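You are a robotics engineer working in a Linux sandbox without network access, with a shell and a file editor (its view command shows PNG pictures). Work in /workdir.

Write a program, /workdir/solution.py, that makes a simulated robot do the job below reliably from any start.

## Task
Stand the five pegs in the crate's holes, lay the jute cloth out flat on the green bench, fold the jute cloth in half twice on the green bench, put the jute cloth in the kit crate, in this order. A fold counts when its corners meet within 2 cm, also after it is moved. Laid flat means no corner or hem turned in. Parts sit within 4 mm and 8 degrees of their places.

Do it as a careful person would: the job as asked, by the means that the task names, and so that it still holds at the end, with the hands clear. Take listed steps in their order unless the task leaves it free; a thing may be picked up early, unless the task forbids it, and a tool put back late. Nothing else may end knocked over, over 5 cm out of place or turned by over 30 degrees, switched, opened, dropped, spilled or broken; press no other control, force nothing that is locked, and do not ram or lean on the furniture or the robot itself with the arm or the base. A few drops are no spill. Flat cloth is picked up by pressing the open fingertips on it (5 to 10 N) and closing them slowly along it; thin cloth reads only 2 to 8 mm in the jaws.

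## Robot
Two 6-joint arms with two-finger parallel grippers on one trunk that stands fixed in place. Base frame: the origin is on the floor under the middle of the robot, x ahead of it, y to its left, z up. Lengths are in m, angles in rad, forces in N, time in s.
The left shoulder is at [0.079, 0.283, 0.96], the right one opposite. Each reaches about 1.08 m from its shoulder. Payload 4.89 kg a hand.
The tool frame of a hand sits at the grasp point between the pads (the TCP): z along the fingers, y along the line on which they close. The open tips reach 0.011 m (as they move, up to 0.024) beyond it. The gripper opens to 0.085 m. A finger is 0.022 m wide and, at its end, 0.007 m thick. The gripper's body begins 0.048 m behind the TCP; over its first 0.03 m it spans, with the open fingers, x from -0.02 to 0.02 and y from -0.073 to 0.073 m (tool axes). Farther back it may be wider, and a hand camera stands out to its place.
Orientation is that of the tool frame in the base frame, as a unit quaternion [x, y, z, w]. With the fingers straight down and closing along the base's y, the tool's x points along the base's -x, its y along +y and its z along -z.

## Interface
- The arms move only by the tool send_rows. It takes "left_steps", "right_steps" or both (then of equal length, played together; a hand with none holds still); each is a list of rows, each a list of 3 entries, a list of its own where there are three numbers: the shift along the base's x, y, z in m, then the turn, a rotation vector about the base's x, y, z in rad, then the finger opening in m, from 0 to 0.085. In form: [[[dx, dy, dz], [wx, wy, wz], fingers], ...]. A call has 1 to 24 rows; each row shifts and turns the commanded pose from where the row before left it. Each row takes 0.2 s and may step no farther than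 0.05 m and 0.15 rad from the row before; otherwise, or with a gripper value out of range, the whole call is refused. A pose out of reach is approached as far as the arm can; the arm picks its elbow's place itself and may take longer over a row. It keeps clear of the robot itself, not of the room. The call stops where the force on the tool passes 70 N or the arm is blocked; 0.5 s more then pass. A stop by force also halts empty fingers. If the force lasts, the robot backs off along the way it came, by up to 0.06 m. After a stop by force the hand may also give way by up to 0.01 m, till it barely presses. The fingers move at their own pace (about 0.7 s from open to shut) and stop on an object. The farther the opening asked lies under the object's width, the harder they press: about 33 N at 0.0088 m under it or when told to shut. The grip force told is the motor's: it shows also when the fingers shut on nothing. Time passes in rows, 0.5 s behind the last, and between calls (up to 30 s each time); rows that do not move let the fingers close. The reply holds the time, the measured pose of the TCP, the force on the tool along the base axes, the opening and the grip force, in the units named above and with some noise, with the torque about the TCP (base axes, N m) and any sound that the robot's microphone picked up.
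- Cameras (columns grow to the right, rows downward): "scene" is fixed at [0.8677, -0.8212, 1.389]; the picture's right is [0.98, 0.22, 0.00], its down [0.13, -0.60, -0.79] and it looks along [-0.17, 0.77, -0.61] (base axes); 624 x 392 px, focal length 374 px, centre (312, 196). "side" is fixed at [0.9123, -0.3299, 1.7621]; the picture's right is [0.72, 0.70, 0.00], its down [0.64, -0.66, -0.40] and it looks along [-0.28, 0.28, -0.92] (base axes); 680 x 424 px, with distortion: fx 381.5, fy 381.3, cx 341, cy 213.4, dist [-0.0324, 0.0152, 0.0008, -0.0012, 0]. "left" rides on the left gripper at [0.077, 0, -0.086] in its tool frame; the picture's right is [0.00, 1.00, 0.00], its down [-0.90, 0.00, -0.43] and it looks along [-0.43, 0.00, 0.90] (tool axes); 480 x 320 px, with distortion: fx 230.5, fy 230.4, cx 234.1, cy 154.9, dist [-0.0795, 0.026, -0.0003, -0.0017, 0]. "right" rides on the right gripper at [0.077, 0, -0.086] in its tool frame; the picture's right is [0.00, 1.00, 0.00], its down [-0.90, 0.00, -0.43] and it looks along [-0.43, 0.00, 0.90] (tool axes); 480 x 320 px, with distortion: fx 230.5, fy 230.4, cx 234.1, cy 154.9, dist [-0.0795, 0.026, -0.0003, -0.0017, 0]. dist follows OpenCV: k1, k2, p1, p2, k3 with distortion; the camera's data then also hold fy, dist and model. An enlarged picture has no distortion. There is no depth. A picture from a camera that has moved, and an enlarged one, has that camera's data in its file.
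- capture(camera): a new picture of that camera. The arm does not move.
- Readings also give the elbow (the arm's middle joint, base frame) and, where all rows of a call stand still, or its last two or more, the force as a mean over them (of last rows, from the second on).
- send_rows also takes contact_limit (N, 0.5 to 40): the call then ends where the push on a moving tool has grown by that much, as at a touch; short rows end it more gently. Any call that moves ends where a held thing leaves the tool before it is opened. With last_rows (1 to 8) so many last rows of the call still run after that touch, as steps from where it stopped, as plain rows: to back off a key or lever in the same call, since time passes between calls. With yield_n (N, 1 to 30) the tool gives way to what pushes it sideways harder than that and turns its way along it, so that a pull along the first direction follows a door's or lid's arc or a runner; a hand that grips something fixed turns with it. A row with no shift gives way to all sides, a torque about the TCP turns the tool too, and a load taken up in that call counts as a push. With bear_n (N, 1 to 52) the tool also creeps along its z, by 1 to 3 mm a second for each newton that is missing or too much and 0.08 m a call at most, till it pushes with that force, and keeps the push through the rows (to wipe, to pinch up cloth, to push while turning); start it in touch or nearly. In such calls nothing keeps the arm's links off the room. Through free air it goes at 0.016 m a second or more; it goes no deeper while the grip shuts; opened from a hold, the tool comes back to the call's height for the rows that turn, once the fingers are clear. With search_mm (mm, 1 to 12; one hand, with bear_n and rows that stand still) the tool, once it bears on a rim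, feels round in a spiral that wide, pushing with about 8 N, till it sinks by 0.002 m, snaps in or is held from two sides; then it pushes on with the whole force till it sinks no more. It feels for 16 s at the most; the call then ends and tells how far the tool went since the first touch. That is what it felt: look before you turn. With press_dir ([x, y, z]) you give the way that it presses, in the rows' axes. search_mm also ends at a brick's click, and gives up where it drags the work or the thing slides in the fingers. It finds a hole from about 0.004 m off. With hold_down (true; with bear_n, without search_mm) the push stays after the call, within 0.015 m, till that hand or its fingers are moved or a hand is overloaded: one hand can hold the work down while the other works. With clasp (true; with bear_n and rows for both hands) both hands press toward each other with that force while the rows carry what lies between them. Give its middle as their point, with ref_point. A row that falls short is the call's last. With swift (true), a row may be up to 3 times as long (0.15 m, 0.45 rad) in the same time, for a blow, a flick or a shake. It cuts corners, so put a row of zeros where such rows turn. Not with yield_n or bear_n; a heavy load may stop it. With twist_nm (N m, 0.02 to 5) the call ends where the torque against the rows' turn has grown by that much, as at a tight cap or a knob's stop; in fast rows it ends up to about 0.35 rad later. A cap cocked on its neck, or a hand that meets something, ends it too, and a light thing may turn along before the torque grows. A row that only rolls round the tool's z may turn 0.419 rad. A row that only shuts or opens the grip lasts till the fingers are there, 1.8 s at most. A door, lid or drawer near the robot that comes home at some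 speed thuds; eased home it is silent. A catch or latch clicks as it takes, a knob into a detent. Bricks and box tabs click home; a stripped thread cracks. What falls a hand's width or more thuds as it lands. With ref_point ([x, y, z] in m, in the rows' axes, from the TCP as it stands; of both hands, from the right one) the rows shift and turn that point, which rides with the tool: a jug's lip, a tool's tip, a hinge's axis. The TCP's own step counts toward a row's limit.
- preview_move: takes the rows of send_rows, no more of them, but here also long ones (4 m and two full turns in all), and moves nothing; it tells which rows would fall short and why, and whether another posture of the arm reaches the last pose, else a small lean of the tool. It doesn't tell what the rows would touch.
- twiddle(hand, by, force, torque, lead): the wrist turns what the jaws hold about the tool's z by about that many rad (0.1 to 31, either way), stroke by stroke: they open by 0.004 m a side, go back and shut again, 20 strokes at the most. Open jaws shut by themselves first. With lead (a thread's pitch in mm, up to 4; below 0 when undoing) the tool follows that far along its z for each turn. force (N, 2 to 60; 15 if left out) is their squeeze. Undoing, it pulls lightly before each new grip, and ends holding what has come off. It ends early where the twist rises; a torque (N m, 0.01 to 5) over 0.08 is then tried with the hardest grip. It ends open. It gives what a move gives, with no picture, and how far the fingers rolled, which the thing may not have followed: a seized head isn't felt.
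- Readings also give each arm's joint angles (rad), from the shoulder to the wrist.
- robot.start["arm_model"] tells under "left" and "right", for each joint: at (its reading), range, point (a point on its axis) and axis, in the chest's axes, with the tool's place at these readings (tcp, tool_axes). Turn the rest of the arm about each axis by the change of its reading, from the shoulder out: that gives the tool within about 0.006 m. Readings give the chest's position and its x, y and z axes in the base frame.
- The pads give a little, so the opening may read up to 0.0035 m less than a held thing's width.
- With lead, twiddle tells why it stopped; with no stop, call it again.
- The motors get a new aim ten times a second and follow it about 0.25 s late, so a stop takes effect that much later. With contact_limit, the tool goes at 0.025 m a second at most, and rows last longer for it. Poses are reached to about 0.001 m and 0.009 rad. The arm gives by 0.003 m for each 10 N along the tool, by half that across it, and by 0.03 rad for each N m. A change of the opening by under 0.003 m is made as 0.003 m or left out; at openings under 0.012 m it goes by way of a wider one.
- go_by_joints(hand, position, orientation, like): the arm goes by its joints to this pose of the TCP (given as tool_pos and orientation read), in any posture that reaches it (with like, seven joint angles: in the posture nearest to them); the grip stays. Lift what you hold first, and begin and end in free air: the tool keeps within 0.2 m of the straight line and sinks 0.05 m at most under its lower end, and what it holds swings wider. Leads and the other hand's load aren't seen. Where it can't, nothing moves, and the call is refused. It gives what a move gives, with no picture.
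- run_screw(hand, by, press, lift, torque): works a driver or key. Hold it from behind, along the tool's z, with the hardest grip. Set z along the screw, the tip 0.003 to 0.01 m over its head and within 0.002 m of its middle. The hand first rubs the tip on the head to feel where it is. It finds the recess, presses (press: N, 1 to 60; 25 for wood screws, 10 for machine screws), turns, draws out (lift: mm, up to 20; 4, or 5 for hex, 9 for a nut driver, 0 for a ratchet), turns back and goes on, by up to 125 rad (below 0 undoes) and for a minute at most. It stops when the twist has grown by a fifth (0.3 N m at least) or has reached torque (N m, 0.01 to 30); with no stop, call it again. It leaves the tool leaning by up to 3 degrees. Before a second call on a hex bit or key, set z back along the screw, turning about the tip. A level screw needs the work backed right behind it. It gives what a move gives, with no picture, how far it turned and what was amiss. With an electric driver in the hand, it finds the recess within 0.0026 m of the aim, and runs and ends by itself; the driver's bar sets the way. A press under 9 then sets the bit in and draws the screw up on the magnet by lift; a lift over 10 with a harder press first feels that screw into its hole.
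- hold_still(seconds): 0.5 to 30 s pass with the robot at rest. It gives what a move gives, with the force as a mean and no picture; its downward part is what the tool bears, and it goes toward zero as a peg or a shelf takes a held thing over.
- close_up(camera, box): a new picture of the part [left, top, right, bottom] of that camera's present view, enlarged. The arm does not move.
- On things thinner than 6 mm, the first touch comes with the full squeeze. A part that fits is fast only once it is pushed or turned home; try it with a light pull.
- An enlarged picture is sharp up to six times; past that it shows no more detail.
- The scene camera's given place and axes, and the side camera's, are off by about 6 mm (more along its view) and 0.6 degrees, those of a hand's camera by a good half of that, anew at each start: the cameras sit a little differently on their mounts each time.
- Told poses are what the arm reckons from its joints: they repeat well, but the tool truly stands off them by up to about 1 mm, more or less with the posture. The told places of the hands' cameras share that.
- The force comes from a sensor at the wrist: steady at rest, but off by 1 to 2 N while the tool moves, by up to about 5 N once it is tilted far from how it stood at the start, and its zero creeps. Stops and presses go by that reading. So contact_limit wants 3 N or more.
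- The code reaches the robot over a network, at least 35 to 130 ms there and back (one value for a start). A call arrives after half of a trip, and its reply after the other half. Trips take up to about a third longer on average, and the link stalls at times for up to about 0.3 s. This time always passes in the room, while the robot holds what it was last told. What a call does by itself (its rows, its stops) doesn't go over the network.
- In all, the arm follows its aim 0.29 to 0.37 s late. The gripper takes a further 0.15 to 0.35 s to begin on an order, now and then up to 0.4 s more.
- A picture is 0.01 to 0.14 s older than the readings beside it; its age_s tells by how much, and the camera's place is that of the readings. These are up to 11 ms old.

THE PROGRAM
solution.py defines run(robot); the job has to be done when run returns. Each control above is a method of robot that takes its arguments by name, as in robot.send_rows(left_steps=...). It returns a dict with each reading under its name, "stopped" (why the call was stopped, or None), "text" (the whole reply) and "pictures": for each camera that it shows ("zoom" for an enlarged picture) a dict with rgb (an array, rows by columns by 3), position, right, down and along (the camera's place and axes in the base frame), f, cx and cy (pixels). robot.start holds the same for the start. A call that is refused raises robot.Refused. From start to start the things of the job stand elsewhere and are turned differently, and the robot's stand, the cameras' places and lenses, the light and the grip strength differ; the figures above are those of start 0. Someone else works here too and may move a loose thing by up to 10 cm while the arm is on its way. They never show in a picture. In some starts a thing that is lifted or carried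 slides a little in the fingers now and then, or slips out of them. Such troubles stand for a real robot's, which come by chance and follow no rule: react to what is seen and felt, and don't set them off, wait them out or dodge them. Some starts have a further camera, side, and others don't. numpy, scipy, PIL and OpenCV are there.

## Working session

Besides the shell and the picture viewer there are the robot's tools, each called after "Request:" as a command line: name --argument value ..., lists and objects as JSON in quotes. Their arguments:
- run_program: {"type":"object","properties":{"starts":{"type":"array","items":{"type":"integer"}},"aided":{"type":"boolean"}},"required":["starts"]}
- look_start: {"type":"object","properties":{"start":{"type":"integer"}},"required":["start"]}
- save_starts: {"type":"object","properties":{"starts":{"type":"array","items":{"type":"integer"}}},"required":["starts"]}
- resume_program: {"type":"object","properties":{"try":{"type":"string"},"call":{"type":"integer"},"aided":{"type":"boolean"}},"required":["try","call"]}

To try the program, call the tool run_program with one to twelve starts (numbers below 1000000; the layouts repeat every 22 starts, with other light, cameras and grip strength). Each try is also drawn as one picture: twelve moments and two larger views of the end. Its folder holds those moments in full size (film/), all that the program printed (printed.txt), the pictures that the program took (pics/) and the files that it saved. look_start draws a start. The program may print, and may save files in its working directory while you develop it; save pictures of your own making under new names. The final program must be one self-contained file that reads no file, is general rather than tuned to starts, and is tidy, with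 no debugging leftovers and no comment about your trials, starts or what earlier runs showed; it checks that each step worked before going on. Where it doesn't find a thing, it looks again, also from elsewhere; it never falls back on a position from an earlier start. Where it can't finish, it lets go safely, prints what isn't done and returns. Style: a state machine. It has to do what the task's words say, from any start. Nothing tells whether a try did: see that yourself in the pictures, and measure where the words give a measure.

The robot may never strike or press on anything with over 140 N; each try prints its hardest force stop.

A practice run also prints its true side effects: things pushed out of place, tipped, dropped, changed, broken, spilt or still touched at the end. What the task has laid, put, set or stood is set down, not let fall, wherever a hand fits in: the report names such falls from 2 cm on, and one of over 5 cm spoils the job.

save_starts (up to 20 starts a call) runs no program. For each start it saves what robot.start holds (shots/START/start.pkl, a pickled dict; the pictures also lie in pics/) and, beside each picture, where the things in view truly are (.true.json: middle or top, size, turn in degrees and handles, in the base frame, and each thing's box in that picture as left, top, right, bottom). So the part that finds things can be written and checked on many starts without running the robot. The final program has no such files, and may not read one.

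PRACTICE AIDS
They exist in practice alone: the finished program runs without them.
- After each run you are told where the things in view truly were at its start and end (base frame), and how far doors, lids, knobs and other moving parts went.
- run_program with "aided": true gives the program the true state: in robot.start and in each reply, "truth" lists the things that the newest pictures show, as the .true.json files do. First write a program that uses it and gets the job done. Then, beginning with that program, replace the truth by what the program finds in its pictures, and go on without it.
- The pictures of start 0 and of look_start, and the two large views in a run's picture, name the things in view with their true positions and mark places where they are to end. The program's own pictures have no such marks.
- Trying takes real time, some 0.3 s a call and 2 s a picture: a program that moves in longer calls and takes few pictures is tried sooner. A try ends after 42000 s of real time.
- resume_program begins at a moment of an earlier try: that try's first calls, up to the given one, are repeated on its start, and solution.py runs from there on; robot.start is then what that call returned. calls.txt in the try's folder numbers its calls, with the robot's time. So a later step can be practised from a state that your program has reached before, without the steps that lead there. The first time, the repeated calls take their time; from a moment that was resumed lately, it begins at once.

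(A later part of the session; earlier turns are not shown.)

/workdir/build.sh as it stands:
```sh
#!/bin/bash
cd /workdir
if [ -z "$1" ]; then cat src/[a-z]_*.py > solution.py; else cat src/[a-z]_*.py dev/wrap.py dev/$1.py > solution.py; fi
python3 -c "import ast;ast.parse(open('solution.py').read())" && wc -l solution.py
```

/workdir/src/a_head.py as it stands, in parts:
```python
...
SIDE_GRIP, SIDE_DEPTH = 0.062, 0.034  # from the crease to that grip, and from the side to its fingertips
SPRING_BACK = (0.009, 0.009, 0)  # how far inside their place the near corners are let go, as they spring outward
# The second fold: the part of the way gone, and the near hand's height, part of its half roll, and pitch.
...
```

Request:
run_program --starts '[302,303,304,305,306,307,308,309,310,311,312,313]' --aided true

```text
start 302: the program ran to its end; ended at 426 s after 247 calls; force stops 0; side effects: none; picture: runs/105_start302/film.png
truly, at the start (base frame, m): ground peg middle [0.802, 0.238, 0.798], turned -88.0 degrees; ground peg middle [0.836, 0.287, 0.798], turned -88.0 degrees; ground peg middle [0.874, 0.241, 0.798], turned -88.0 degrees; ground peg middle [0.908, 0.29, 0.798], turned -88.0 degrees; ground peg middle [0.946, 0.244, 0.798], turned -88.0 degrees; jute cloth middle [0.839, -0.001, 0.743], its own corners [[0.734, 0.187, 0.741], [0.658, -0.149, 0.742], [0.712, -0.057, 0.742], [0.854, 0.068, 0.743]], 56% lying open; green bench top [0.86, -0.01, 0.74], turned -90.0 degrees; kit crate top [0.839, -0.37, 0.745], turned -90.0 degrees; kit crate middle [0.82, -0.37, 0.76], turned -90.0 degrees
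truly, at the end (base frame, m): ground peg middle [0.677, -0.467, 0.798], turned 106.0 degrees; ground peg middle [0.677, -0.322, 0.798], turned 103.0 degrees; ground peg middle [0.675, -0.419, 0.798], turned 105.0 degrees; ground peg middle [0.675, -0.275, 0.798], turned 102.0 degrees; ground peg middle [0.677, -0.371, 0.798], turned 105.0 degrees; jute cloth middle [0.839, -0.375, 0.751], its own corners [[0.74, -0.459, 0.753], [0.736, -0.46, 0.746], [0.736, -0.46, 0.748], [0.738, -0.459, 0.749]], 25% lying open; green bench top [0.86, -0.01, 0.74], turned -90.0 degrees; kit crate top [0.838, -0.371, 0.745], turned -90.0 degrees; kit crate middle [0.818, -0.371, 0.76], turned -90.0 degrees; peg block middle [0.875, 0.268, 0.757], turned -88.0 degrees

start 303: the program ran to its end; ended at 415 s after 249 calls; force stops 0; side effects: none; picture: runs/105_start303/film.png
truly, at the start (base frame, m): ground peg middle [0.707, 0.3, 0.798], turned -76.0 degrees; ground peg middle [0.73, 0.355, 0.798], turned -76.0 degrees; ground peg middle [0.776, 0.317, 0.798], turned -76.0 degrees; ground peg middle [0.8, 0.373, 0.798], turned -76.0 degrees; ground peg middle [0.846, 0.335, 0.798], turned -76.0 degrees; jute cloth middle [0.798, 0.032, 0.743], its own corners [[0.654, 0.192, 0.741], [0.655, -0.152, 0.742], [0.686, -0.051, 0.742], [0.797, 0.102, 0.743]], 55% lying open; green bench top [0.86, 0.04, 0.74], turned -90.0 degrees; kit crate top [0.839, -0.32, 0.745], turned -90.0 degrees; peg block middle [0.771, 0.344, 0.757], turned -76.0 degrees; kit crate middle [0.82, -0.32, 0.76], turned -90.0 degrees
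truly, at the end (base frame, m): ground peg middle [0.674, -0.417, 0.798], turned 115.0 degrees; ground peg middle [0.675, -0.272, 0.798], turned 109.0 degrees; ground peg middle [0.675, -0.368, 0.798], turned 111.0 degrees; ground peg middle [0.673, -0.224, 0.798], turned 107.0 degrees; ground peg middle [0.673, -0.32, 0.798], turned 109.0 degrees; jute cloth middle [0.83, -0.319, 0.749], its own corners [[0.741, -0.413, 0.754], [0.735, -0.414, 0.746], [0.734, -0.413, 0.747], [0.735, -0.413, 0.749]], 26% lying open; green bench top [0.86, 0.04, 0.74], turned -90.0 degrees; kit crate top [0.836, -0.32, 0.745], turned -90.0 degrees; kit crate middle [0.817, -0.32, 0.76], turned -90.0 degrees; peg block middle [0.771, 0.344, 0.757], turned -76.0 degrees

start 304: the program ran to its end; ended at 426 s after 246 calls; force stops 0; side effects: none; picture: runs/105_start304/film.png
truly, at the start (base frame, m): ground peg middle [0.823, 0.242, 0.798], turned -76.0 degrees; ground peg middle [0.846, 0.297, 0.798], turned -76.0 degrees; ground peg middle [0.893, 0.259, 0.798], turned -76.0 degrees; ground peg middle [0.916, 0.314, 0.798], turned -76.0 degrees; ground peg middle [0.963, 0.276, 0.798], turned -76.0 degrees; jute cloth middle [0.827, 0.007, 0.744], its own corners [[0.655, 0.137, 0.741], [0.723, -0.2, 0.742], [0.734, -0.096, 0.742], [0.808, 0.076, 0.743]], 55% lying open; green bench top [0.86, -0.01, 0.74], turned -90.0 degrees; kit crate top [0.839, -0.37, 0.745], turned -90.0 degrees; kit crate middle [0.82, -0.37, 0.76], turned -90.0 degrees; peg block middle [0.888, 0.285, 0.757], turned -76.0 degrees
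truly, at the end (base frame, m): ground peg middle [0.674, -0.467, 0.798], turned 117.0 degrees; ground peg middle [0.674, -0.37, 0.798], turned 111.0 degrees; ground peg middle [0.676, -0.417, 0.798], turned 115.0 degrees; ground peg middle [0.673, -0.274, 0.798], turned 110.0 degrees; ground peg middle [0.676, -0.321, 0.798], turned 111.0 degrees; jute cloth middle [0.825, -0.363, 0.75], its own corners [[0.741, -0.463, 0.751], [0.738, -0.464, 0.746], [0.74, -0.464, 0.748], [0.737, -0.447, 0.749]], 26% lying open; green bench top [0.86, -0.01, 0.74], turned -90.0 degrees; kit crate top [0.837, -0.37, 0.745], turned -90.0 degrees; kit crate middle [0.817, -0.37, 0.76], turned -90.0 degrees; peg block middle [0.888, 0.285, 0.757], turned -76.0 degrees

start 305: the program ran to its end; ended at 416 s after 246 calls; force stops 0; side effects: none; picture: runs/105_start305/film.png
truly, at the start (base frame, m): ground peg middle [0.79, 0.254, 0.798], turned -107.0 degrees; ground peg middle [0.839, 0.29, 0.798], turned -107.0 degrees; ground peg middle [0.859, 0.233, 0.798], turned -107.0 degrees; ground peg middle [0.908, 0.268, 0.798], turned -107.0 degrees; ground peg middle [0.928, 0.212, 0.798], turned -107.0 degrees; jute cloth middle [0.829, 0.016, 0.744], its own corners [[0.701, 0.188, 0.741], [0.671, -0.155, 0.742], [0.71, -0.058, 0.742], [0.833, 0.085, 0.743]], 55% lying open; green bench top [0.86, -0.01, 0.74], turned -90.0 degrees; kit crate top [0.839, -0.37, 0.745], turned -90.0 degrees; kit crate middle [0.82, -0.37, 0.76], turned -90.0 degrees; peg block middle [0.868, 0.258, 0.757], turned -107.0 degrees
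truly, at the end (base frame, m): ground peg middle [0.674, -0.369, 0.798], turned 86.0 degrees; ground peg middle [0.675, -0.272, 0.798], turned 81.0 degrees; ground peg middle [0.674, -0.466, 0.798], turned 85.0 degrees; ground peg middle [0.673, -0.322, 0.798], turned 81.0 degrees; ground peg middle [0.674, -0.417, 0.798], turned 83.0 degrees; jute cloth middle [0.835, -0.373, 0.749], its own corners [[0.736, -0.458, 0.753], [0.734, -0.464, 0.746], [0.733, -0.462, 0.748], [0.732, -0.454, 0.749]], 26% lying open; green bench top [0.86, -0.01, 0.74], turned -90.0 degrees; kit crate top [0.837, -0.37, 0.745], turned -90.0 degrees; kit crate middle [0.818, -0.37, 0.76], turned -90.0 degrees; peg block middle [0.868, 0.258, 0.757], turned -107.0 degrees

start 306: the program ran to its end; ended at 415 s after 246 calls; force stops 0; side effects: none; picture: runs/105_start306/film.png
truly, at the start (base frame, m): ground peg middle [0.648, 0.292, 0.798], turned -87.0 degrees; ground peg middle [0.681, 0.341, 0.798], turned -87.0 degrees; ground peg middle [0.719, 0.295, 0.798], turned -87.0 degrees; ground peg middle [0.753, 0.344, 0.798], turned -87.0 degrees; ground peg middle [0.791, 0.298, 0.798], turned -87.0 degrees; jute cloth middle [0.81, -0.019, 0.744], its own corners [[0.655, 0.131, 0.741], [0.682, -0.213, 0.742], [0.706, -0.11, 0.742], [0.804, 0.05, 0.743]], 55% lying open; green bench top [0.86, -0.01, 0.74], turned -90.0 degrees; kit crate top [0.839, -0.37, 0.745], turned -90.0 degrees; peg block middle [0.72, 0.321, 0.757], turned -87.0 degrees; kit crate middle [0.82, -0.37, 0.76], turned -90.0 degrees
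truly, at the end (base frame, m): ground peg middle [0.676, -0.37, 0.798], turned 105.0 degrees; ground peg middle [0.676, -0.274, 0.798], turned 101.0 degrees; ground peg middle [0.676, -0.418, 0.798], turned 104.0 degrees; ground peg middle [0.678, -0.323, 0.798], turned 100.0 degrees; ground peg middle [0.678, -0.466, 0.798], turned 103.0 degrees; jute cloth middle [0.836, -0.369, 0.75], its own corners [[0.741, -0.461, 0.752], [0.739, -0.46, 0.746], [0.738, -0.46, 0.748], [0.737, -0.457, 0.75]], 26% lying open; green bench top [0.86, -0.01, 0.74], turned -90.0 degrees; kit crate top [0.839, -0.37, 0.745], turned -90.0 degrees; kit crate middle [0.819, -0.37, 0.76], turned -90.0 degrees; peg block middle [0.72, 0.321, 0.757], turned -87.0 degrees

start 307: the program ran to its end; ended at 420 s after 246 calls; force stops 0; side effects: none; picture: runs/105_start307/film.png
truly, at the start (base frame, m): ground peg middle [0.624, 0.374, 0.798], turned -95.0 degrees; ground peg middle [0.663, 0.419, 0.798], turned -95.0 degrees; ground peg middle [0.695, 0.368, 0.798], turned -95.0 degrees; ground peg middle [0.735, 0.413, 0.798], turned -95.0 degrees; ground peg middle [0.767, 0.362, 0.798], turned -95.0 degrees; jute cloth middle [0.831, 0.135, 0.744], its own corners [[0.669, 0.278, 0.741], [0.71, -0.063, 0.742], [0.73, 0.039, 0.742], [0.821, 0.203, 0.743]], 55% lying open; green bench top [0.86, 0.09, 0.74], turned -90.0 degrees; kit crate top [0.839, -0.27, 0.745], turned -90.0 degrees; peg block middle [0.699, 0.395, 0.757], turned -95.0 degrees; kit crate middle [0.82, -0.27, 0.76], turned -90.0 degrees
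truly, at the end (base frame, m): ground peg middle [0.673, -0.221, 0.798], turned 90.0 degrees; ground peg middle [0.675, -0.174, 0.798], turned 84.0 degrees; ground peg middle [0.672, -0.318, 0.798], turned 90.0 degrees; ground peg middle [0.672, -0.27, 0.798], turned 86.0 degrees; ground peg middle [0.672, -0.367, 0.798], turned 90.0 degrees; jute cloth middle [0.825, -0.268, 0.75], its own corners [[0.735, -0.362, 0.752], [0.729, -0.361, 0.746], [0.73, -0.36, 0.748], [0.728, -0.356, 0.749]], 26% lying open; green bench top [0.86, 0.09, 0.74], turned -90.0 degrees; kit crate top [0.835, -0.271, 0.745], turned -90.0 degrees; kit crate middle [0.816, -0.27, 0.76], turned -90.0 degrees; peg block middle [0.699, 0.395, 0.757], turned -95.0 degrees

start 308: the program ran to its end; ended at 406 s after 246 calls; force stops 0; side effects: none; picture: runs/105_start308/film.png
truly, at the start (base frame, m): ground peg middle [0.67, 0.26, 0.798], turned -82.0 degrees; ground peg middle [0.699, 0.313, 0.798], turned -82.0 degrees; ground peg middle [0.741, 0.27, 0.798], turned -82.0 degrees; ground peg middle [0.77, 0.323, 0.798], turned -82.0 degrees; ground peg middle [0.812, 0.28, 0.798], turned -82.0 degrees; jute cloth middle [0.791, -0.028, 0.743], its own corners [[0.688, 0.161, 0.741], [0.61, -0.175, 0.742], [0.663, -0.083, 0.742], [0.806, 0.04, 0.743]], 56% lying open; green bench top [0.86, -0.01, 0.74], turned -90.0 degrees; kit crate top [0.839, -0.37, 0.745], turned -90.0 degrees; peg block middle [0.739, 0.297, 0.757], turned -82.0 degrees
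truly, at the end (base frame, m): ground peg middle [0.675, -0.37, 0.798], turned 111.0 degrees; ground peg middle [0.675, -0.275, 0.798], turned 107.0 degrees; ground peg middle [0.675, -0.467, 0.798], turned 109.0 degrees; ground peg middle [0.675, -0.323, 0.798], turned 105.0 degrees; ground peg middle [0.677, -0.418, 0.798], turned 108.0 degrees; jute cloth middle [0.836, -0.37, 0.75], its own corners [[0.739, -0.462, 0.751], [0.739, -0.456, 0.746], [0.738, -0.457, 0.748], [0.731, -0.452, 0.752]], 26% lying open; green bench top [0.86, -0.01, 0.74], turned -90.0 degrees; kit crate top [0.838, -0.371, 0.745], turned -90.0 degrees; kit crate middle [0.818, -0.371, 0.76], turned -90.0 degrees; peg block middle [0.739, 0.297, 0.757], turned -82.0 degrees

start 309: the program ran to its end; ended at 460 s after 258 calls; force stops 0; side effects: none; picture: runs/105_start309/film.png
truly, at the start (base frame, m): ground peg middle [0.729, 0.13, 0.798], turned -68.0 degrees; ground peg middle [0.744, 0.188, 0.798], turned -68.0 degrees; ground peg middle [0.796, 0.157, 0.798], turned -68.0 degrees; ground peg middle [0.811, 0.215, 0.798], turned -68.0 degrees; ground peg middle [0.863, 0.184, 0.798], turned -68.0 degrees; jute cloth middle [0.834, -0.111, 0.743], its own corners [[0.655, 0.008, 0.741], [0.742, -0.325, 0.742], [0.747, -0.22, 0.742], [0.814, -0.041, 0.744]], 56% lying open; green bench top [0.91, -0.11, 0.74], turned -90.0 degrees; kit crate top [0.889, -0.47, 0.745], turned -90.0 degrees; peg block middle [0.787, 0.182, 0.757], turned -68.0 degrees
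truly, at the end (base frame, m): ground peg middle [0.725, -0.568, 0.798], turned 135.0 degrees; ground peg middle [0.725, -0.422, 0.798], turned 132.0 degrees; ground peg middle [0.724, -0.518, 0.798], turned 134.0 degrees; ground peg middle [0.724, -0.373, 0.798], turned 130.0 degrees; ground peg middle [0.725, -0.469, 0.798], turned 130.0 degrees; jute cloth middle [0.879, -0.464, 0.75], its own corners [[0.786, -0.56, 0.751], [0.78, -0.556, 0.746], [0.78, -0.552, 0.748], [0.789, -0.56, 0.748]], 26% lying open; green bench top [0.91, -0.11, 0.74], turned -90.0 degrees; kit crate top [0.888, -0.47, 0.745], turned -90.0 degrees; kit crate middle [0.868, -0.47, 0.76], turned -90.0 degrees; peg block middle [0.787, 0.182, 0.757], turned -68.0 degrees

start 310: the program ran to its end; ended at 431 s after 246 calls; force stops 0; side effects: none; picture: runs/105_start310/film.png
truly, at the start (base frame, m): ground peg middle [0.718, 0.284, 0.798], turned -72.0 degrees; ground peg middle [0.737, 0.34, 0.798], turned -72.0 degrees; ground peg middle [0.786, 0.306, 0.798], turned -72.0 degrees; ground peg middle [0.806, 0.363, 0.798], turned -72.0 degrees; ground peg middle [0.855, 0.328, 0.798], turned -72.0 degrees; jute cloth middle [0.778, -0.016, 0.744], its own corners [[0.634, 0.144, 0.741], [0.635, -0.2, 0.742], [0.666, -0.099, 0.742], [0.775, 0.054, 0.743]], 55% lying open; green bench top [0.86, -0.01, 0.74], turned -90.0 degrees; kit crate top [0.839, -0.37, 0.745], turned -90.0 degrees; kit crate middle [0.82, -0.37, 0.76], turned -90.0 degrees; peg block middle [0.779, 0.332, 0.757], turned -72.0 degrees
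truly, at the end (base frame, m): ground peg middle [0.674, -0.466, 0.798], turned 128.0 degrees; ground peg middle [0.673, -0.322, 0.798], turned 114.0 degrees; ground peg middle [0.674, -0.418, 0.798], turned 107.0 degrees; ground peg middle [0.675, -0.275, 0.798], turned 111.0 degrees; ground peg middle [0.674, -0.37, 0.798], turned 114.0 degrees; jute cloth middle [0.835, -0.381, 0.753], its own corners [[0.738, -0.457, 0.753], [0.731, -0.467, 0.746], [0.729, -0.467, 0.748], [0.731, -0.454, 0.749]], 25% lying open; green bench top [0.86, -0.01, 0.74], turned -90.0 degrees; kit crate top [0.837, -0.369, 0.745], turned -90.0 degrees; kit crate middle [0.817, -0.37, 0.76], turned -90.0 degrees; peg block middle [0.779, 0.332, 0.757], turned -72.0 degrees

start 311: the program ran to its end; ended at 405 s after 246 calls; force stops 0; side effects: none; picture: runs/105_start311/film.png
truly, at the start (base frame, m): ground peg middle [0.691, 0.36, 0.798], turned -127.0 degrees; ground peg middle [0.749, 0.376, 0.798], turned -127.0 degrees; ground peg middle [0.749, 0.316, 0.798], turned -127.0 degrees; ground peg middle [0.806, 0.333, 0.798], turned -127.0 degrees; ground peg middle [0.806, 0.273, 0.798], turned -127.0 degrees; jute cloth middle [0.867, -0.004, 0.744], its own corners [[0.724, 0.157, 0.741], [0.723, -0.187, 0.742], [0.755, -0.087, 0.742], [0.865, 0.066, 0.743]], 56% lying open; green bench top [0.86, -0.01, 0.74], turned -90.0 degrees; kit crate top [0.839, -0.37, 0.745], turned -90.0 degrees; kit crate middle [0.82, -0.37, 0.76], turned -90.0 degrees
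truly, at the end (base frame, m): ground peg middle [0.674, -0.322, 0.798], turned 58.0 degrees; ground peg middle [0.676, -0.275, 0.798], turned 58.0 degrees; ground peg middle [0.675, -0.418, 0.798], turned 61.0 degrees; ground peg middle [0.675, -0.369, 0.798], turned 60.0 degrees; ground peg middle [0.674, -0.466, 0.798], turned 65.0 degrees; jute cloth middle [0.839, -0.374, 0.75], its own corners [[0.737, -0.462, 0.755], [0.738, -0.461, 0.746], [0.739, -0.46, 0.748], [0.738, -0.454, 0.749]], 25% lying open; green bench top [0.86, -0.01, 0.74], turned -90.0 degrees; kit crate top [0.837, -0.37, 0.745], turned -90.0 degrees; kit crate middle [0.818, -0.37, 0.76], turned -90.0 degrees; peg block middle [0.766, 0.336, 0.757], turned -127.0 degrees

start 312: the program ran to its end; ended at 414 s after 247 calls; force stops 0; side effects: none; picture: runs/105_start312/film.png
truly, at the start (base frame, m): ground peg middle [0.696, 0.211, 0.798], turned -74.0 degrees; ground peg middle [0.718, 0.267, 0.798], turned -74.0 degrees; ground peg middle [0.765, 0.231, 0.798], turned -74.0 degrees; ground peg middle [0.787, 0.287, 0.798], turned -74.0 degrees; ground peg middle [0.835, 0.25, 0.798], turned -74.0 degrees; jute cloth middle [0.855, 0.004, 0.743], its own corners [[0.744, 0.189, 0.741], [0.679, -0.149, 0.742], [0.729, -0.056, 0.742], [0.867, 0.072, 0.744]], 56% lying open; green bench top [0.86, -0.01, 0.74], turned -90.0 degrees; kit crate top [0.839, -0.37, 0.745], turned -90.0 degrees; kit crate middle [0.82, -0.37, 0.76], turned -90.0 degrees; peg block middle [0.759, 0.257, 0.757], turned -74.0 degrees
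truly, at the end (base frame, m): ground peg middle [0.677, -0.417, 0.798], turned 129.0 degrees; ground peg middle [0.676, -0.322, 0.798], turned 119.0 degrees; ground peg middle [0.676, -0.467, 0.798], turned 122.0 degrees; ground peg middle [0.676, -0.273, 0.798], turned 112.0 degrees; ground peg middle [0.678, -0.369, 0.798], turned 117.0 degrees; jute cloth middle [0.835, -0.366, 0.75], its own corners [[0.741, -0.462, 0.753], [0.737, -0.455, 0.746], [0.736, -0.453, 0.747], [0.735, -0.457, 0.748]], 25% lying open; green bench top [0.86, -0.01, 0.74], turned -90.0 degrees; kit crate top [0.839, -0.37, 0.745], turned -90.0 degrees; kit crate middle [0.819, -0.37, 0.76], turned -90.0 degrees; peg block middle [0.759, 0.256, 0.757], turned -74.0 degrees

start 313: the program ran to its end; ended at 431 s after 247 calls; force stops 0; side effects: none; picture: runs/105_start313/film.png
truly, at the start (base frame, m): ground peg middle [0.826, 0.277, 0.798], turned -58.0 degrees; ground peg middle [0.83, 0.336, 0.798], turned -58.0 degrees; ground peg middle [0.887, 0.315, 0.798], turned -58.0 degrees; ground peg middle [0.891, 0.375, 0.798], turned -58.0 degrees; ground peg middle [0.947, 0.354, 0.798], turned -58.0 degrees; jute cloth middle [0.862, -0.003, 0.744], its own corners [[0.682, 0.116, 0.741], [0.769, -0.217, 0.742], [0.774, -0.111, 0.742], [0.843, 0.064, 0.743]], 56% lying open; green bench top [0.86, -0.01, 0.74], turned -90.0 degrees; kit crate top [0.839, -0.37, 0.745], turned -90.0 degrees; peg block middle [0.874, 0.338, 0.757], turned -58.0 degrees; kit crate middle [0.82, -0.37, 0.76], turned -90.0 degrees
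truly, at the end (base frame, m): ground peg middle [0.678, -0.465, 0.798], turned 134.0 degrees; ground peg middle [0.678, -0.369, 0.798], turned 130.0 degrees; ground peg middle [0.677, -0.417, 0.798], turned 131.0 degrees; ground peg middle [0.676, -0.272, 0.798], turned 129.0 degrees; ground peg middle [0.678, -0.321, 0.798], turned 129.0 degrees; jute cloth middle [0.836, -0.367, 0.75], its own corners [[0.742, -0.46, 0.752], [0.737, -0.455, 0.746], [0.736, -0.452, 0.747], [0.737, -0.458, 0.748]], 25% lying open; green bench top [0.86, -0.01, 0.74], turned -90.0 degrees; kit crate top [0.839, -0.37, 0.745], turned -90.0 degrees; kit crate middle [0.819, -0.37, 0.76], turned -90.0 degrees; peg block middle [0.874, 0.338, 0.757], turned -58.0 degrees
```

```bash
cd /workdir && python3 dev/tr.py 105 | grep -E 'twice#[45]|bench/slide#3|stow#'; python3 dev/tr.py 105 'fold_twice#4' 'fold_twice#5' 'stow#3' 'stow#4'
```

```text
fold_twice#4               -3.2/1.4 +0.9/1.3 +5.0/3.2 +17.8/2.2 +2.4/1.9 -8.9/2.1 +4.2/1.6 +9.8/2.2 +29.9/1.9 +35.3/2.5
fold_twice#5               -3.4/1.5 +0.8/1.3 -0.5/3.3 +11.2/4.2 -0.1/2.8 -9.5/2.8 -4.0/1.6 +2.6/3.9 +11.4/3.5 +16.1/2.5
draw_onto_bench/slide#3    -2.6/1.7 +0.8/1.6 +0.1/3.4 +10.2/4.5 +0.8/2.7 -9.0/2.7 -1.7/1.7 +1.9/3.8 +5.9/1.2 +12.9/3.1
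stow#2                     -0.1/0.6 +0.7/1.5 +0.4/1.4 +5.2/6.2 +1.0/1.1 -7.6/4.2 +1.3/0.6 -1.7/4.9 +4.2/1.8 +10.7/3.3
stow#3                     +0.3/0.5 +0.8/1.5 +1.0/0.7 +5.1/6.4 +1.3/0.6 -7.6/4.2 +2.7/0.6 -1.8/4.9 +3.3/1.8 +10.7/3.3
stow#4                     -0.3/1.1 +1.1/1.4 -0.1/3.6 +3.2/7.1 +4.1/3.2 -4.8/4.5 +3.7/2.4 -0.5/4.7 +6.5/1.2 +11.2/2.7
302  -4 +1  +8+17  +1 -8 ||  -5 +1  +0+14  -1 -8 ||  +0 +1  +1 +3  +1 -1 ||  +0 +0  +2 +1  +2 +0
303  -4 +1  +6+17  +2 -8 ||  -4 +0  +1 +7  -1 -6 ||  +1 +1  +1 +3  +2 -4 ||  -1 +1  +1 +0  +6 +0
304  -1 -1  +1+22  +3-11 ||  -2 -1  -1+18  +2-13 ||  +1 -1  +0+12  +1-14 ||  +2 +0  -3+17  +4-16
305  -3 +3  +2+20  +3 -9 ||  -4 +3  +1+16  +0-11 ||  +0 +2  +1+10  +2 -9 ||  -1 +2  -1 +8  +4 -4
306  -5 +1  +6+17  +3 -9 ||  -4 +1  -1+10  +1 -8 ||  +0 +1  +1 +4  +1 -7 ||  -1 +0  -1 +3  +4 -4
307  -3 +0  +3+19  +3 -8 ||  -3 +0  -1+15  +0-10 ||  +0 +0  +1 +9  +2 -9 ||  +1 +1  -2 +4  +7 -6
308  -2 -2  +1+21  +7-14 ||  -1 -2  -9+11  +5-11 ||  +0 -3  +0+10  +2-14 ||  -1 -1  -7 +5  +8-10
309  -2 +2 +11+15  -2 -5 ||  -2 +2  +6 +3  -7 -6 ||  +1 +2  +2 -5  +0 -3 ||  +0 +4  +9 -8  -3 +0
310  -4 +1  +7+16  +3 -9 ||  -5 +1  +1+14  +2 -6 ||  +0 +1  +2+14  +1 -6 ||  -2 +0  +2+13  +7 -3
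311  -1 +1  +1+17  +2-10 ||  -1 +1  -3 +9  -3 -9 ||  +1 +0  +0 +9  +1-12 ||  +1 +1  -1 +6  -1 -8
312  -5 +2  +6+18  +2 -8 ||  -5 +2  -1+11  +1-15 ||  +0 +2  +1 -2  +2 -9 ||  -1 +2  -1 -4  +6 -5
313  -5 +2  +8+15  +2 -8 ||  -5 +2  +1 +7  +0-11 ||  +0 +3  +2 -6  +1 -3 ||  -1 +3  +1 -6  +5 -2
```

```bash
cd /workdir && sed -i 's/^SPRING_BACK = (0.009, 0.009, 0)/SPRING_BACK = (0.012, 0.006, 0)/' src/a_head.py && ./build.sh && md5sum solution.py && grep -nEi 'truth|open\(|pickle|imwrite|debug|trial|start [0-9]|earlier run|TODO' solution.py; grep -n 'print(' solution.py
```

```text
1226 solution.py
e9670612c1dafc3ef3e0500e5fc7480d  solution.py
328:    return Footprint(at(middle, 0), Rotation.from_euler("z", turn, degrees=True).apply(X), *np.add(size, 2 * BLOCK_RIM))
1219:                print(f"{state.__name__}: {setback}")
1222:            print("Not done:", "; ".join(STEPS[self.done:]))
```

Request:
run_program --starts '[314,315,316,317,318,319,320,321,322,323,324,325]'

```text
start 314: the program ran to its end; ended at 413 s after 241 calls; force stops 0; side effects: none; picture: runs/106_start314/film.png
truly, at the start (base frame, m): ground peg middle [0.727, 0.25, 0.798], turned -82.0 degrees; ground peg middle [0.756, 0.302, 0.798], turned -82.0 degrees; ground peg middle [0.798, 0.26, 0.798], turned -82.0 degrees; ground peg middle [0.827, 0.312, 0.798], turned -82.0 degrees; ground peg middle [0.869, 0.27, 0.798], turned -82.0 degrees; jute cloth middle [0.789, -0.07, 0.744], its own corners [[0.647, 0.092, 0.741], [0.644, -0.252, 0.742], [0.676, -0.152, 0.742], [0.788, -0.001, 0.743]], 55% lying open; green bench top [0.86, -0.06, 0.74], turned -90.0 degrees; kit crate top [0.839, -0.42, 0.745], turned -90.0 degrees; peg block middle [0.796, 0.286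, 0.757], turned -82.0 degrees; kit crate middle [0.82, -0.42, 0.76], turned -90.0 degrees
truly, at the end (base frame, m): ground peg middle [0.677, -0.516, 0.798], turned 110.0 degrees; ground peg middle [0.675, -0.373, 0.798], turned 106.0 degrees; ground peg middle [0.675, -0.468, 0.798], turned 109.0 degrees; ground peg middle [0.675, -0.324, 0.798], turned 105.0 degrees; ground peg middle [0.678, -0.42, 0.798], turned 107.0 degrees; jute cloth middle [0.837, -0.419, 0.75], its own corners [[0.737, -0.508, 0.753], [0.734, -0.5, 0.746], [0.733, -0.499, 0.747], [0.735, -0.509, 0.747]], 25% lying open; green bench top [0.86, -0.06, 0.74], turned -90.0 degrees; kit crate top [0.838, -0.42, 0.745], turned -90.0 degrees; kit crate middle [0.819, -0.42, 0.76], turned -90.0 degrees; peg block middle [0.796, 0.286, 0.757], turned -82.0 degrees

start 315: the program ran to its end; ended at 436 s after 241 calls; force stops 0; side effects: none; picture: runs/106_start315/film.png
truly, at the start (base frame, m): ground peg middle [0.733, 0.233, 0.798], turned -69.0 degrees; ground peg middle [0.75, 0.291, 0.798], turned -69.0 degrees; ground peg middle [0.801, 0.259, 0.798], turned -69.0 degrees; ground peg middle [0.818, 0.316, 0.798], turned -69.0 degrees; ground peg middle [0.868, 0.284, 0.798], turned -69.0 degrees; jute cloth middle [0.833, -0.041, 0.744], its own corners [[0.707, 0.133, 0.741], [0.672, -0.209, 0.742], [0.713, -0.113, 0.742], [0.837, 0.03, 0.744]], 55% lying open; green bench top [0.86, -0.01, 0.74], turned -90.0 degrees; kit crate top [0.839, -0.37, 0.745], turned -90.0 degrees; kit crate middle [0.82, -0.37, 0.76], turned -90.0 degrees; peg block middle [0.793, 0.284, 0.757], turned -69.0 degrees
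truly, at the end (base frame, m): ground peg middle [0.675, -0.465, 0.798], turned 129.0 degrees; ground peg middle [0.675, -0.321, 0.798], turned 122.0 degrees; ground peg middle [0.676, -0.419, 0.798], turned 123.0 degrees; ground peg middle [0.676, -0.274, 0.798], turned 120.0 degrees; ground peg middle [0.674, -0.37, 0.798], turned 120.0 degrees; jute cloth middle [0.835, -0.378, 0.75], its own corners [[0.739, -0.466, 0.753], [0.73, -0.466, 0.746], [0.729, -0.465, 0.747], [0.739, -0.463, 0.749]], 26% lying open; green bench top [0.86, -0.01, 0.74], turned -90.0 degrees; kit crate top [0.837, -0.37, 0.745], turned -90.0 degrees; kit crate middle [0.818, -0.37, 0.76], turned -90.0 degrees; peg block middle [0.793, 0.284, 0.757], turned -69.0 degrees

start 316: the program ran to its end; ended at 413 s after 241 calls; force stops 0; side effects: none; picture: runs/106_start316/film.png
truly, at the start (base frame, m): ground peg middle [0.704, 0.307, 0.798], turned -78.0 degrees; ground peg middle [0.729, 0.361, 0.798], turned -78.0 degrees; ground peg middle [0.774, 0.322, 0.798], turned -78.0 degrees; ground peg middle [0.799, 0.377, 0.798], turned -78.0 degrees; ground peg middle [0.844, 0.337, 0.798], turned -78.0 degrees; jute cloth middle [0.816, 0.126, 0.743], its own corners [[0.658, 0.272, 0.741], [0.693, -0.07, 0.742], [0.714, 0.032, 0.742], [0.806, 0.196, 0.743]], 55% lying open; green bench top [0.86, 0.09, 0.74], turned -90.0 degrees; kit crate top [0.839, -0.27, 0.745], turned -90.0 degrees; kit crate middle [0.82, -0.27, 0.76], turned -90.0 degrees; peg block middle [0.77, 0.348, 0.757], turned -78.0 degrees
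truly, at the end (base frame, m): ground peg middle [0.675, -0.318, 0.798], turned 111.0 degrees; ground peg middle [0.675, -0.222, 0.798], turned 107.0 degrees; ground peg middle [0.675, -0.366, 0.798], turned 109.0 degrees; ground peg middle [0.676, -0.174, 0.798], turned 105.0 degrees; ground peg middle [0.675, -0.27, 0.798], turned 108.0 degrees; jute cloth middle [0.832, -0.267, 0.75], its own corners [[0.739, -0.362, 0.753], [0.738, -0.364, 0.746], [0.739, -0.363, 0.748], [0.736, -0.354, 0.749]], 26% lying open; green bench top [0.86, 0.09, 0.74], turned -90.0 degrees; kit crate top [0.838, -0.27, 0.745], turned -90.0 degrees; kit crate middle [0.819, -0.27, 0.76], turned -90.0 degrees; peg block middle [0.766, 0.335, 0.757], turned -73.0 degrees

start 317: the program ran to its end; ended at 419 s after 241 calls; force stops 0; side effects: none; picture: runs/106_start317/film.png
truly, at the start (base frame, m): ground peg middle [0.807, 0.277, 0.798], turned -63.0 degrees; ground peg middle [0.818, 0.336, 0.798], turned -63.0 degrees; ground peg middle [0.872, 0.309, 0.798], turned -63.0 degrees; ground peg middle [0.882, 0.368, 0.798], turned -63.0 degrees; ground peg middle [0.936, 0.341, 0.798], turned -63.0 degrees; jute cloth middle [0.826, 0.1, 0.744], its own corners [[0.692, 0.269, 0.742], [0.674, -0.075, 0.742], [0.71, 0.023, 0.742], [0.827, 0.17, 0.743]], 55% lying open; green bench top [0.86, 0.04, 0.74], turned -90.0 degrees; kit crate top [0.839, -0.32, 0.745], turned -90.0 degrees; kit crate middle [0.82, -0.32, 0.76], turned -90.0 degrees; peg block middle [0.861, 0.334, 0.757], turned -63.0 degrees
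truly, at the end (base frame, m): ground peg middle [0.673, -0.417, 0.798], turned 130.0 degrees; ground peg middle [0.673, -0.32, 0.798], turned 124.0 degrees; ground peg middle [0.673, -0.368, 0.798], turned 125.0 degrees; ground peg middle [0.675, -0.223, 0.798], turned 128.0 degrees; ground peg middle [0.673, -0.273, 0.798], turned 122.0 degrees; jute cloth middle [0.834, -0.322, 0.753], its own corners [[0.737, -0.409, 0.753], [0.731, -0.405, 0.746], [0.73, -0.404, 0.747], [0.735, -0.406, 0.749]], 24% lying open; green bench top [0.86, 0.04, 0.74], turned -90.0 degrees; kit crate top [0.836, -0.321, 0.745], turned -90.0 degrees; kit crate middle [0.817, -0.321, 0.76], turned -90.0 degrees; peg block middle [0.861, 0.334, 0.757], turned -63.0 degrees

start 318: the program ran to its end; ended at 417 s after 241 calls; force stops 0; side effects: none; picture: runs/106_start318/film.png
truly, at the start (base frame, m): ground peg middle [0.715, 0.261, 0.798], turned -109.0 degrees; ground peg middle [0.764, 0.295, 0.798], turned -109.0 degrees; ground peg middle [0.783, 0.238, 0.798], turned -109.0 degrees; ground peg middle [0.832, 0.272, 0.798], turned -109.0 degrees; ground peg middle [0.851, 0.215, 0.798], turned -109.0 degrees; jute cloth middle [0.838, 0.038, 0.744], its own corners [[0.709, 0.209, 0.741], [0.681, -0.134, 0.742], [0.72, -0.035, 0.742], [0.841, 0.108, 0.744]], 55% lying open; green bench top [0.86, -0.01, 0.74], turned -90.0 degrees; kit crate top [0.839, -0.37, 0.745], turned -90.0 degrees; peg block middle [0.793, 0.262, 0.757], turned -109.0 degrees; kit crate middle [0.82, -0.37, 0.76], turned -90.0 degrees
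truly, at the end (base frame, m): ground peg middle [0.673, -0.321, 0.798], turned 84.0 degrees; ground peg middle [0.675, -0.274, 0.798], turned 81.0 degrees; ground peg middle [0.675, -0.418, 0.798], turned 85.0 degrees; ground peg middle [0.673, -0.37, 0.798], turned 81.0 degrees; ground peg middle [0.673, -0.466, 0.798], turned 86.0 degrees; jute cloth middle [0.829, -0.361, 0.75], its own corners [[0.741, -0.463, 0.751], [0.73, -0.452, 0.746], [0.728, -0.447, 0.748], [0.74, -0.456, 0.747]], 26% lying open; green bench top [0.86, -0.01, 0.74], turned -90.0 degrees; kit crate top [0.837, -0.37, 0.745], turned -90.0 degrees; kit crate middle [0.817, -0.37, 0.76], turned -90.0 degrees; peg block middle [0.793, 0.262, 0.757], turned -109.0 degrees

start 319: the program ran to its end; ended at 407 s after 242 calls; force stops 0; side effects: none; picture: runs/106_start319/film.png
truly, at the start (base frame, m): ground peg middle [0.672, 0.226, 0.798], turned -91.0 degrees; ground peg middle [0.709, 0.274, 0.798], turned -91.0 degrees; ground peg middle [0.744, 0.225, 0.798], turned -91.0 degrees; ground peg middle [0.781, 0.273, 0.798], turned -91.0 degrees; ground peg middle [0.816, 0.224, 0.798], turned -91.0 degrees; jute cloth middle [0.852, 0.002, 0.743], its own corners [[0.751, 0.191, 0.741], [0.67, -0.143, 0.742], [0.725, -0.054, 0.742], [0.866, 0.072, 0.743]], 56% lying open; green bench top [0.86, -0.01, 0.74], turned -90.0 degrees; kit crate top [0.839, -0.37, 0.745], turned -90.0 degrees; kit crate middle [0.82, -0.37, 0.76], turned -90.0 degrees; peg block middle [0.746, 0.252, 0.757], turned -91.0 degrees
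truly, at the end (base frame, m): ground peg middle [0.674, -0.372, 0.798], turned 107.0 degrees; ground peg middle [0.673, -0.274, 0.798], turned 103.0 degrees; ground peg middle [0.672, -0.418, 0.798], turned 105.0 degrees; ground peg middle [0.673, -0.322, 0.798], turned 102.0 degrees; ground peg middle [0.676, -0.466, 0.798], turned 105.0 degrees; jute cloth middle [0.835, -0.368, 0.75], its own corners [[0.738, -0.46, 0.753], [0.737, -0.459, 0.746], [0.737, -0.457, 0.748], [0.736, -0.455, 0.749]], 26% lying open; green bench top [0.86, -0.01, 0.74], turned -90.0 degrees; kit crate top [0.836, -0.369, 0.745], turned -90.0 degrees; kit crate middle [0.817, -0.369, 0.76], turned -90.0 degrees; peg block middle [0.746, 0.252, 0.757], turned -91.0 degrees

start 320: the program ran to its end; ended at 406 s after 242 calls; force stops 0; side effects: none; picture: runs/106_start320/film.png
truly, at the start (base frame, m): ground peg middle [0.817, 0.242, 0.798], turned -97.0 degrees; ground peg middle [0.859, 0.285, 0.798], turned -97.0 degrees; ground peg middle [0.889, 0.233, 0.798], turned -97.0 degrees; ground peg middle [0.931, 0.276, 0.798], turned -97.0 degrees; ground peg middle [0.96, 0.224, 0.798], turned -97.0 degrees; jute cloth middle [0.861, -0.03, 0.743], its own corners [[0.694, 0.107, 0.741], [0.747, -0.233, 0.742], [0.763, -0.129, 0.742], [0.847, 0.04, 0.743]], 55% lying open; green bench top [0.86, -0.01, 0.74], turned -90.0 degrees; kit crate top [0.839, -0.37, 0.745], turned -90.0 degrees; peg block middle [0.894, 0.259, 0.757], turned -97.0 degrees; kit crate middle [0.82, -0.37, 0.76], turned -90.0 degrees
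truly, at the end (base frame, m): ground peg middle [0.675, -0.466, 0.798], turned 98.0 degrees; ground peg middle [0.675, -0.321, 0.798], turned 100.0 degrees; ground peg middle [0.675, -0.417, 0.798], turned 96.0 degrees; ground peg middle [0.676, -0.275, 0.798], turned 93.0 degrees; ground peg middle [0.675, -0.37, 0.798], turned 96.0 degrees; jute cloth middle [0.829, -0.367, 0.75], its own corners [[0.739, -0.464, 0.753], [0.733, -0.46, 0.746], [0.735, -0.459, 0.748], [0.739, -0.453, 0.749]], 26% lying open; green bench top [0.86, -0.01, 0.74], turned -90.0 degrees; kit crate top [0.838, -0.37, 0.745], turned -90.0 degrees; kit crate middle [0.818, -0.37, 0.76], turned -90.0 degrees; peg block middle [0.894, 0.259, 0.757], turned -97.0 degrees

start 321: the program ran to its end; ended at 408 s after 241 calls; force stops 0; side effects: none; picture: runs/106_start321/film.png
truly, at the start (base frame, m): ground peg middle [0.676, 0.286, 0.798], turned -95.0 degrees; ground peg middle [0.717, 0.33, 0.798], turned -95.0 degrees; ground peg middle [0.748, 0.279, 0.798], turned -95.0 degrees; ground peg middle [0.788, 0.324, 0.798], turned -95.0 degrees; ground peg middle [0.82, 0.273, 0.798], turned -95.0 degrees; jute cloth middle [0.822, -0.031, 0.743], its own corners [[0.682, 0.133, 0.741], [0.675, -0.211, 0.742], [0.708, -0.111, 0.742], [0.823, 0.039, 0.743]], 55% lying open; green bench top [0.86, -0.01, 0.74], turned -90.0 degrees; kit crate top [0.839, -0.37, 0.745], turned -90.0 degrees; peg block middle [0.752, 0.306, 0.757], turned -95.0 degrees
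truly, at the end (base frame, m): ground peg middle [0.672, -0.371, 0.798], turned 100.0 degrees; ground peg middle [0.674, -0.275, 0.798], turned 93.0 degrees; ground peg middle [0.674, -0.419, 0.798], turned 99.0 degrees; ground peg middle [0.672, -0.323, 0.798], turned 93.0 degrees; ground peg middle [0.672, -0.467, 0.798], turned 99.0 degrees; jute cloth middle [0.827, -0.366, 0.752], its own corners [[0.734, -0.46, 0.752], [0.723, -0.449, 0.746], [0.723, -0.448, 0.748], [0.732, -0.457, 0.747]], 24% lying open; green bench top [0.86, -0.01, 0.74], turned -90.0 degrees; kit crate top [0.835, -0.37, 0.745], turned -90.0 degrees; kit crate middle [0.816, -0.37, 0.76], turned -90.0 degrees; peg block middle [0.752, 0.306, 0.757], turned -95.0 degrees

start 322: the program ran to its end; ended at 426 s after 241 calls; force stops 0; side effects: none; picture: runs/106_start322/film.png
truly, at the start (base frame, m): ground peg middle [0.74, 0.243, 0.798], turned -95.0 degrees; ground peg middle [0.78, 0.288, 0.798], turned -95.0 degrees; ground peg middle [0.812, 0.237, 0.798], turned -95.0 degrees; ground peg middle [0.852, 0.282, 0.798], turned -95.0 degrees; ground peg middle [0.884, 0.231, 0.798], turned -95.0 degrees; jute cloth middle [0.746, -0.001, 0.743], its own corners [[0.603, 0.159, 0.741], [0.603, -0.185, 0.742], [0.635, -0.084, 0.742], [0.745, 0.069, 0.743]], 54% lying open; green bench top [0.86, -0.01, 0.74], turned -90.0 degrees; kit crate top [0.839, -0.37, 0.745], turned -90.0 degrees; kit crate middle [0.82, -0.37, 0.76], turned -90.0 degrees
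truly, at the end (base frame, m): ground peg middle [0.674, -0.37, 0.798], turned 101.0 degrees; ground peg middle [0.676, -0.274, 0.798], turned 97.0 degrees; ground peg middle [0.673, -0.466, 0.798], turned 100.0 degrees; ground peg middle [0.674, -0.322, 0.798], turned 95.0 degrees; ground peg middle [0.674, -0.418, 0.798], turned 100.0 degrees; jute cloth middle [0.835, -0.37, 0.75], its own corners [[0.743, -0.461, 0.754], [0.734, -0.462, 0.746], [0.733, -0.461, 0.747], [0.741, -0.456, 0.749]], 26% lying open; green bench top [0.86, -0.01, 0.74], turned -90.0 degrees; kit crate top [0.837, -0.37, 0.745], turned -90.0 degrees; kit crate middle [0.817, -0.37, 0.76], turned -90.0 degrees; peg block middle [0.816, 0.264, 0.757], turned -95.0 degrees

start 323: the program ran to its end; ended at 431 s after 241 calls; force stops 0; side effects: none; picture: runs/106_start323/film.png
truly, at the start (base frame, m): ground peg middle [0.672, 0.214, 0.798], turned -54.0 degrees; ground peg middle [0.673, 0.274, 0.798], turned -54.0 degrees; ground peg middle [0.73, 0.256, 0.798], turned -54.0 degrees; ground peg middle [0.731, 0.316, 0.798], turned -54.0 degrees; ground peg middle [0.789, 0.298, 0.798], turned -54.0 degrees; jute cloth middle [0.811, 0.038, 0.744], its own corners [[0.633, 0.159, 0.741], [0.718, -0.175, 0.742], [0.724, -0.069, 0.742], [0.791, 0.107, 0.743]], 56% lying open; green bench top [0.86, -0.01, 0.74], turned -90.0 degrees; kit crate top [0.839, -0.37, 0.745], turned -90.0 degrees; kit crate middle [0.82, -0.37, 0.76], turned -90.0 degrees; peg block middle [0.716, 0.279, 0.757], turned -54.0 degrees
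truly, at the end (base frame, m): ground peg middle [0.678, -0.418, 0.798], turned 144.0 degrees; ground peg middle [0.676, -0.322, 0.798], turned 138.0 degrees; ground peg middle [0.678, -0.466, 0.798], turned 138.0 degrees; ground peg middle [0.676, -0.274, 0.798], turned 135.0 degrees; ground peg middle [0.677, -0.371, 0.798], turned 135.0 degrees; jute cloth middle [0.838, -0.371, 0.75], its own corners [[0.741, -0.464, 0.753], [0.74, -0.461, 0.746], [0.74, -0.461, 0.748], [0.741, -0.46, 0.749]], 26% lying open; green bench top [0.86, -0.01, 0.74], turned -90.0 degrees; kit crate top [0.839, -0.37, 0.745], turned -90.0 degrees; kit crate middle [0.82, -0.37, 0.76], turned -90.0 degrees; peg block middle [0.716, 0.279, 0.757], turned -54.0 degrees

start 324: the program ran to its end; ended at 440 s after 242 calls; force stops 0; side effects: none; picture: runs/106_start324/film.png
truly, at the start (base frame, m): ground peg middle [0.802, 0.238, 0.798], turned -88.0 degrees; ground peg middle [0.836, 0.287, 0.798], turned -88.0 degrees; ground peg middle [0.874, 0.241, 0.798], turned -88.0 degrees; ground peg middle [0.908, 0.29, 0.798], turned -88.0 degrees; ground peg middle [0.946, 0.244, 0.798], turned -88.0 degrees; jute cloth middle [0.839, -0.001, 0.743], its own corners [[0.734, 0.187, 0.741], [0.658, -0.149, 0.742], [0.712, -0.057, 0.742], [0.854, 0.068, 0.743]], 56% lying open; green bench top [0.86, -0.01, 0.74], turned -90.0 degrees; kit crate top [0.839, -0.37, 0.745], turned -90.0 degrees; kit crate middle [0.82, -0.37, 0.76], turned -90.0 degrees; peg block middle [0.875, 0.268, 0.757], turned -88.0 degrees
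truly, at the end (base frame, m): ground peg middle [0.674, -0.466, 0.798], turned 106.0 degrees; ground peg middle [0.674, -0.322, 0.798], turned 103.0 degrees; ground peg middle [0.672, -0.417, 0.798], turned 106.0 degrees; ground peg middle [0.672, -0.273, 0.798], turned 102.0 degrees; ground peg middle [0.674, -0.37, 0.798], turned 105.0 degrees; jute cloth middle [0.824, -0.366, 0.75], its own corners [[0.737, -0.466, 0.753], [0.728, -0.461, 0.746], [0.729, -0.458, 0.748], [0.735, -0.457, 0.749]], 26% lying open; green bench top [0.86, -0.01, 0.74], turned -90.0 degrees; kit crate top [0.835, -0.369, 0.745], turned -90.0 degrees; kit crate middle [0.815, -0.37, 0.76], turned -90.0 degrees; peg block middle [0.875, 0.268, 0.757], turned -88.0 degrees

start 325: the program ran to its end; ended at 416 s after 241 calls; force stops 0; side effects: none; picture: runs/106_start325/film.png
truly, at the start (base frame, m): ground peg middle [0.707, 0.3, 0.798], turned -76.0 degrees; ground peg middle [0.73, 0.355, 0.798], turned -76.0 degrees; ground peg middle [0.776, 0.317, 0.798], turned -76.0 degrees; ground peg middle [0.8, 0.373, 0.798], turned -76.0 degrees; ground peg middle [0.846, 0.335, 0.798], turned -76.0 degrees; jute cloth middle [0.798, 0.032, 0.743], its own corners [[0.654, 0.192, 0.741], [0.655, -0.152, 0.742], [0.686, -0.051, 0.742], [0.797, 0.102, 0.743]], 55% lying open; green bench top [0.86, 0.04, 0.74], turned -90.0 degrees; kit crate top [0.839, -0.32, 0.745], turned -90.0 degrees; kit crate middle [0.82, -0.32, 0.76], turned -90.0 degrees; peg block middle [0.771, 0.344, 0.757], turned -76.0 degrees
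truly, at the end (base frame, m): ground peg middle [0.674, -0.415, 0.798], turned 114.0 degrees; ground peg middle [0.673, -0.271, 0.798], turned 109.0 degrees; ground peg middle [0.676, -0.367, 0.798], turned 110.0 degrees; ground peg middle [0.673, -0.224, 0.798], turned 107.0 degrees; ground peg middle [0.676, -0.32, 0.798], turned 109.0 degrees; jute cloth middle [0.842, -0.321, 0.753], its own corners [[0.741, -0.403, 0.752], [0.736, -0.403, 0.746], [0.736, -0.402, 0.748], [0.737, -0.403, 0.749]], 25% lying open; green bench top [0.86, 0.04, 0.74], turned -90.0 degrees; kit crate top [0.837, -0.319, 0.745], turned -90.0 degrees; kit crate middle [0.817, -0.319, 0.76], turned -90.0 degrees; peg block middle [0.771, 0.344, 0.757], turned -76.0 degrees
```

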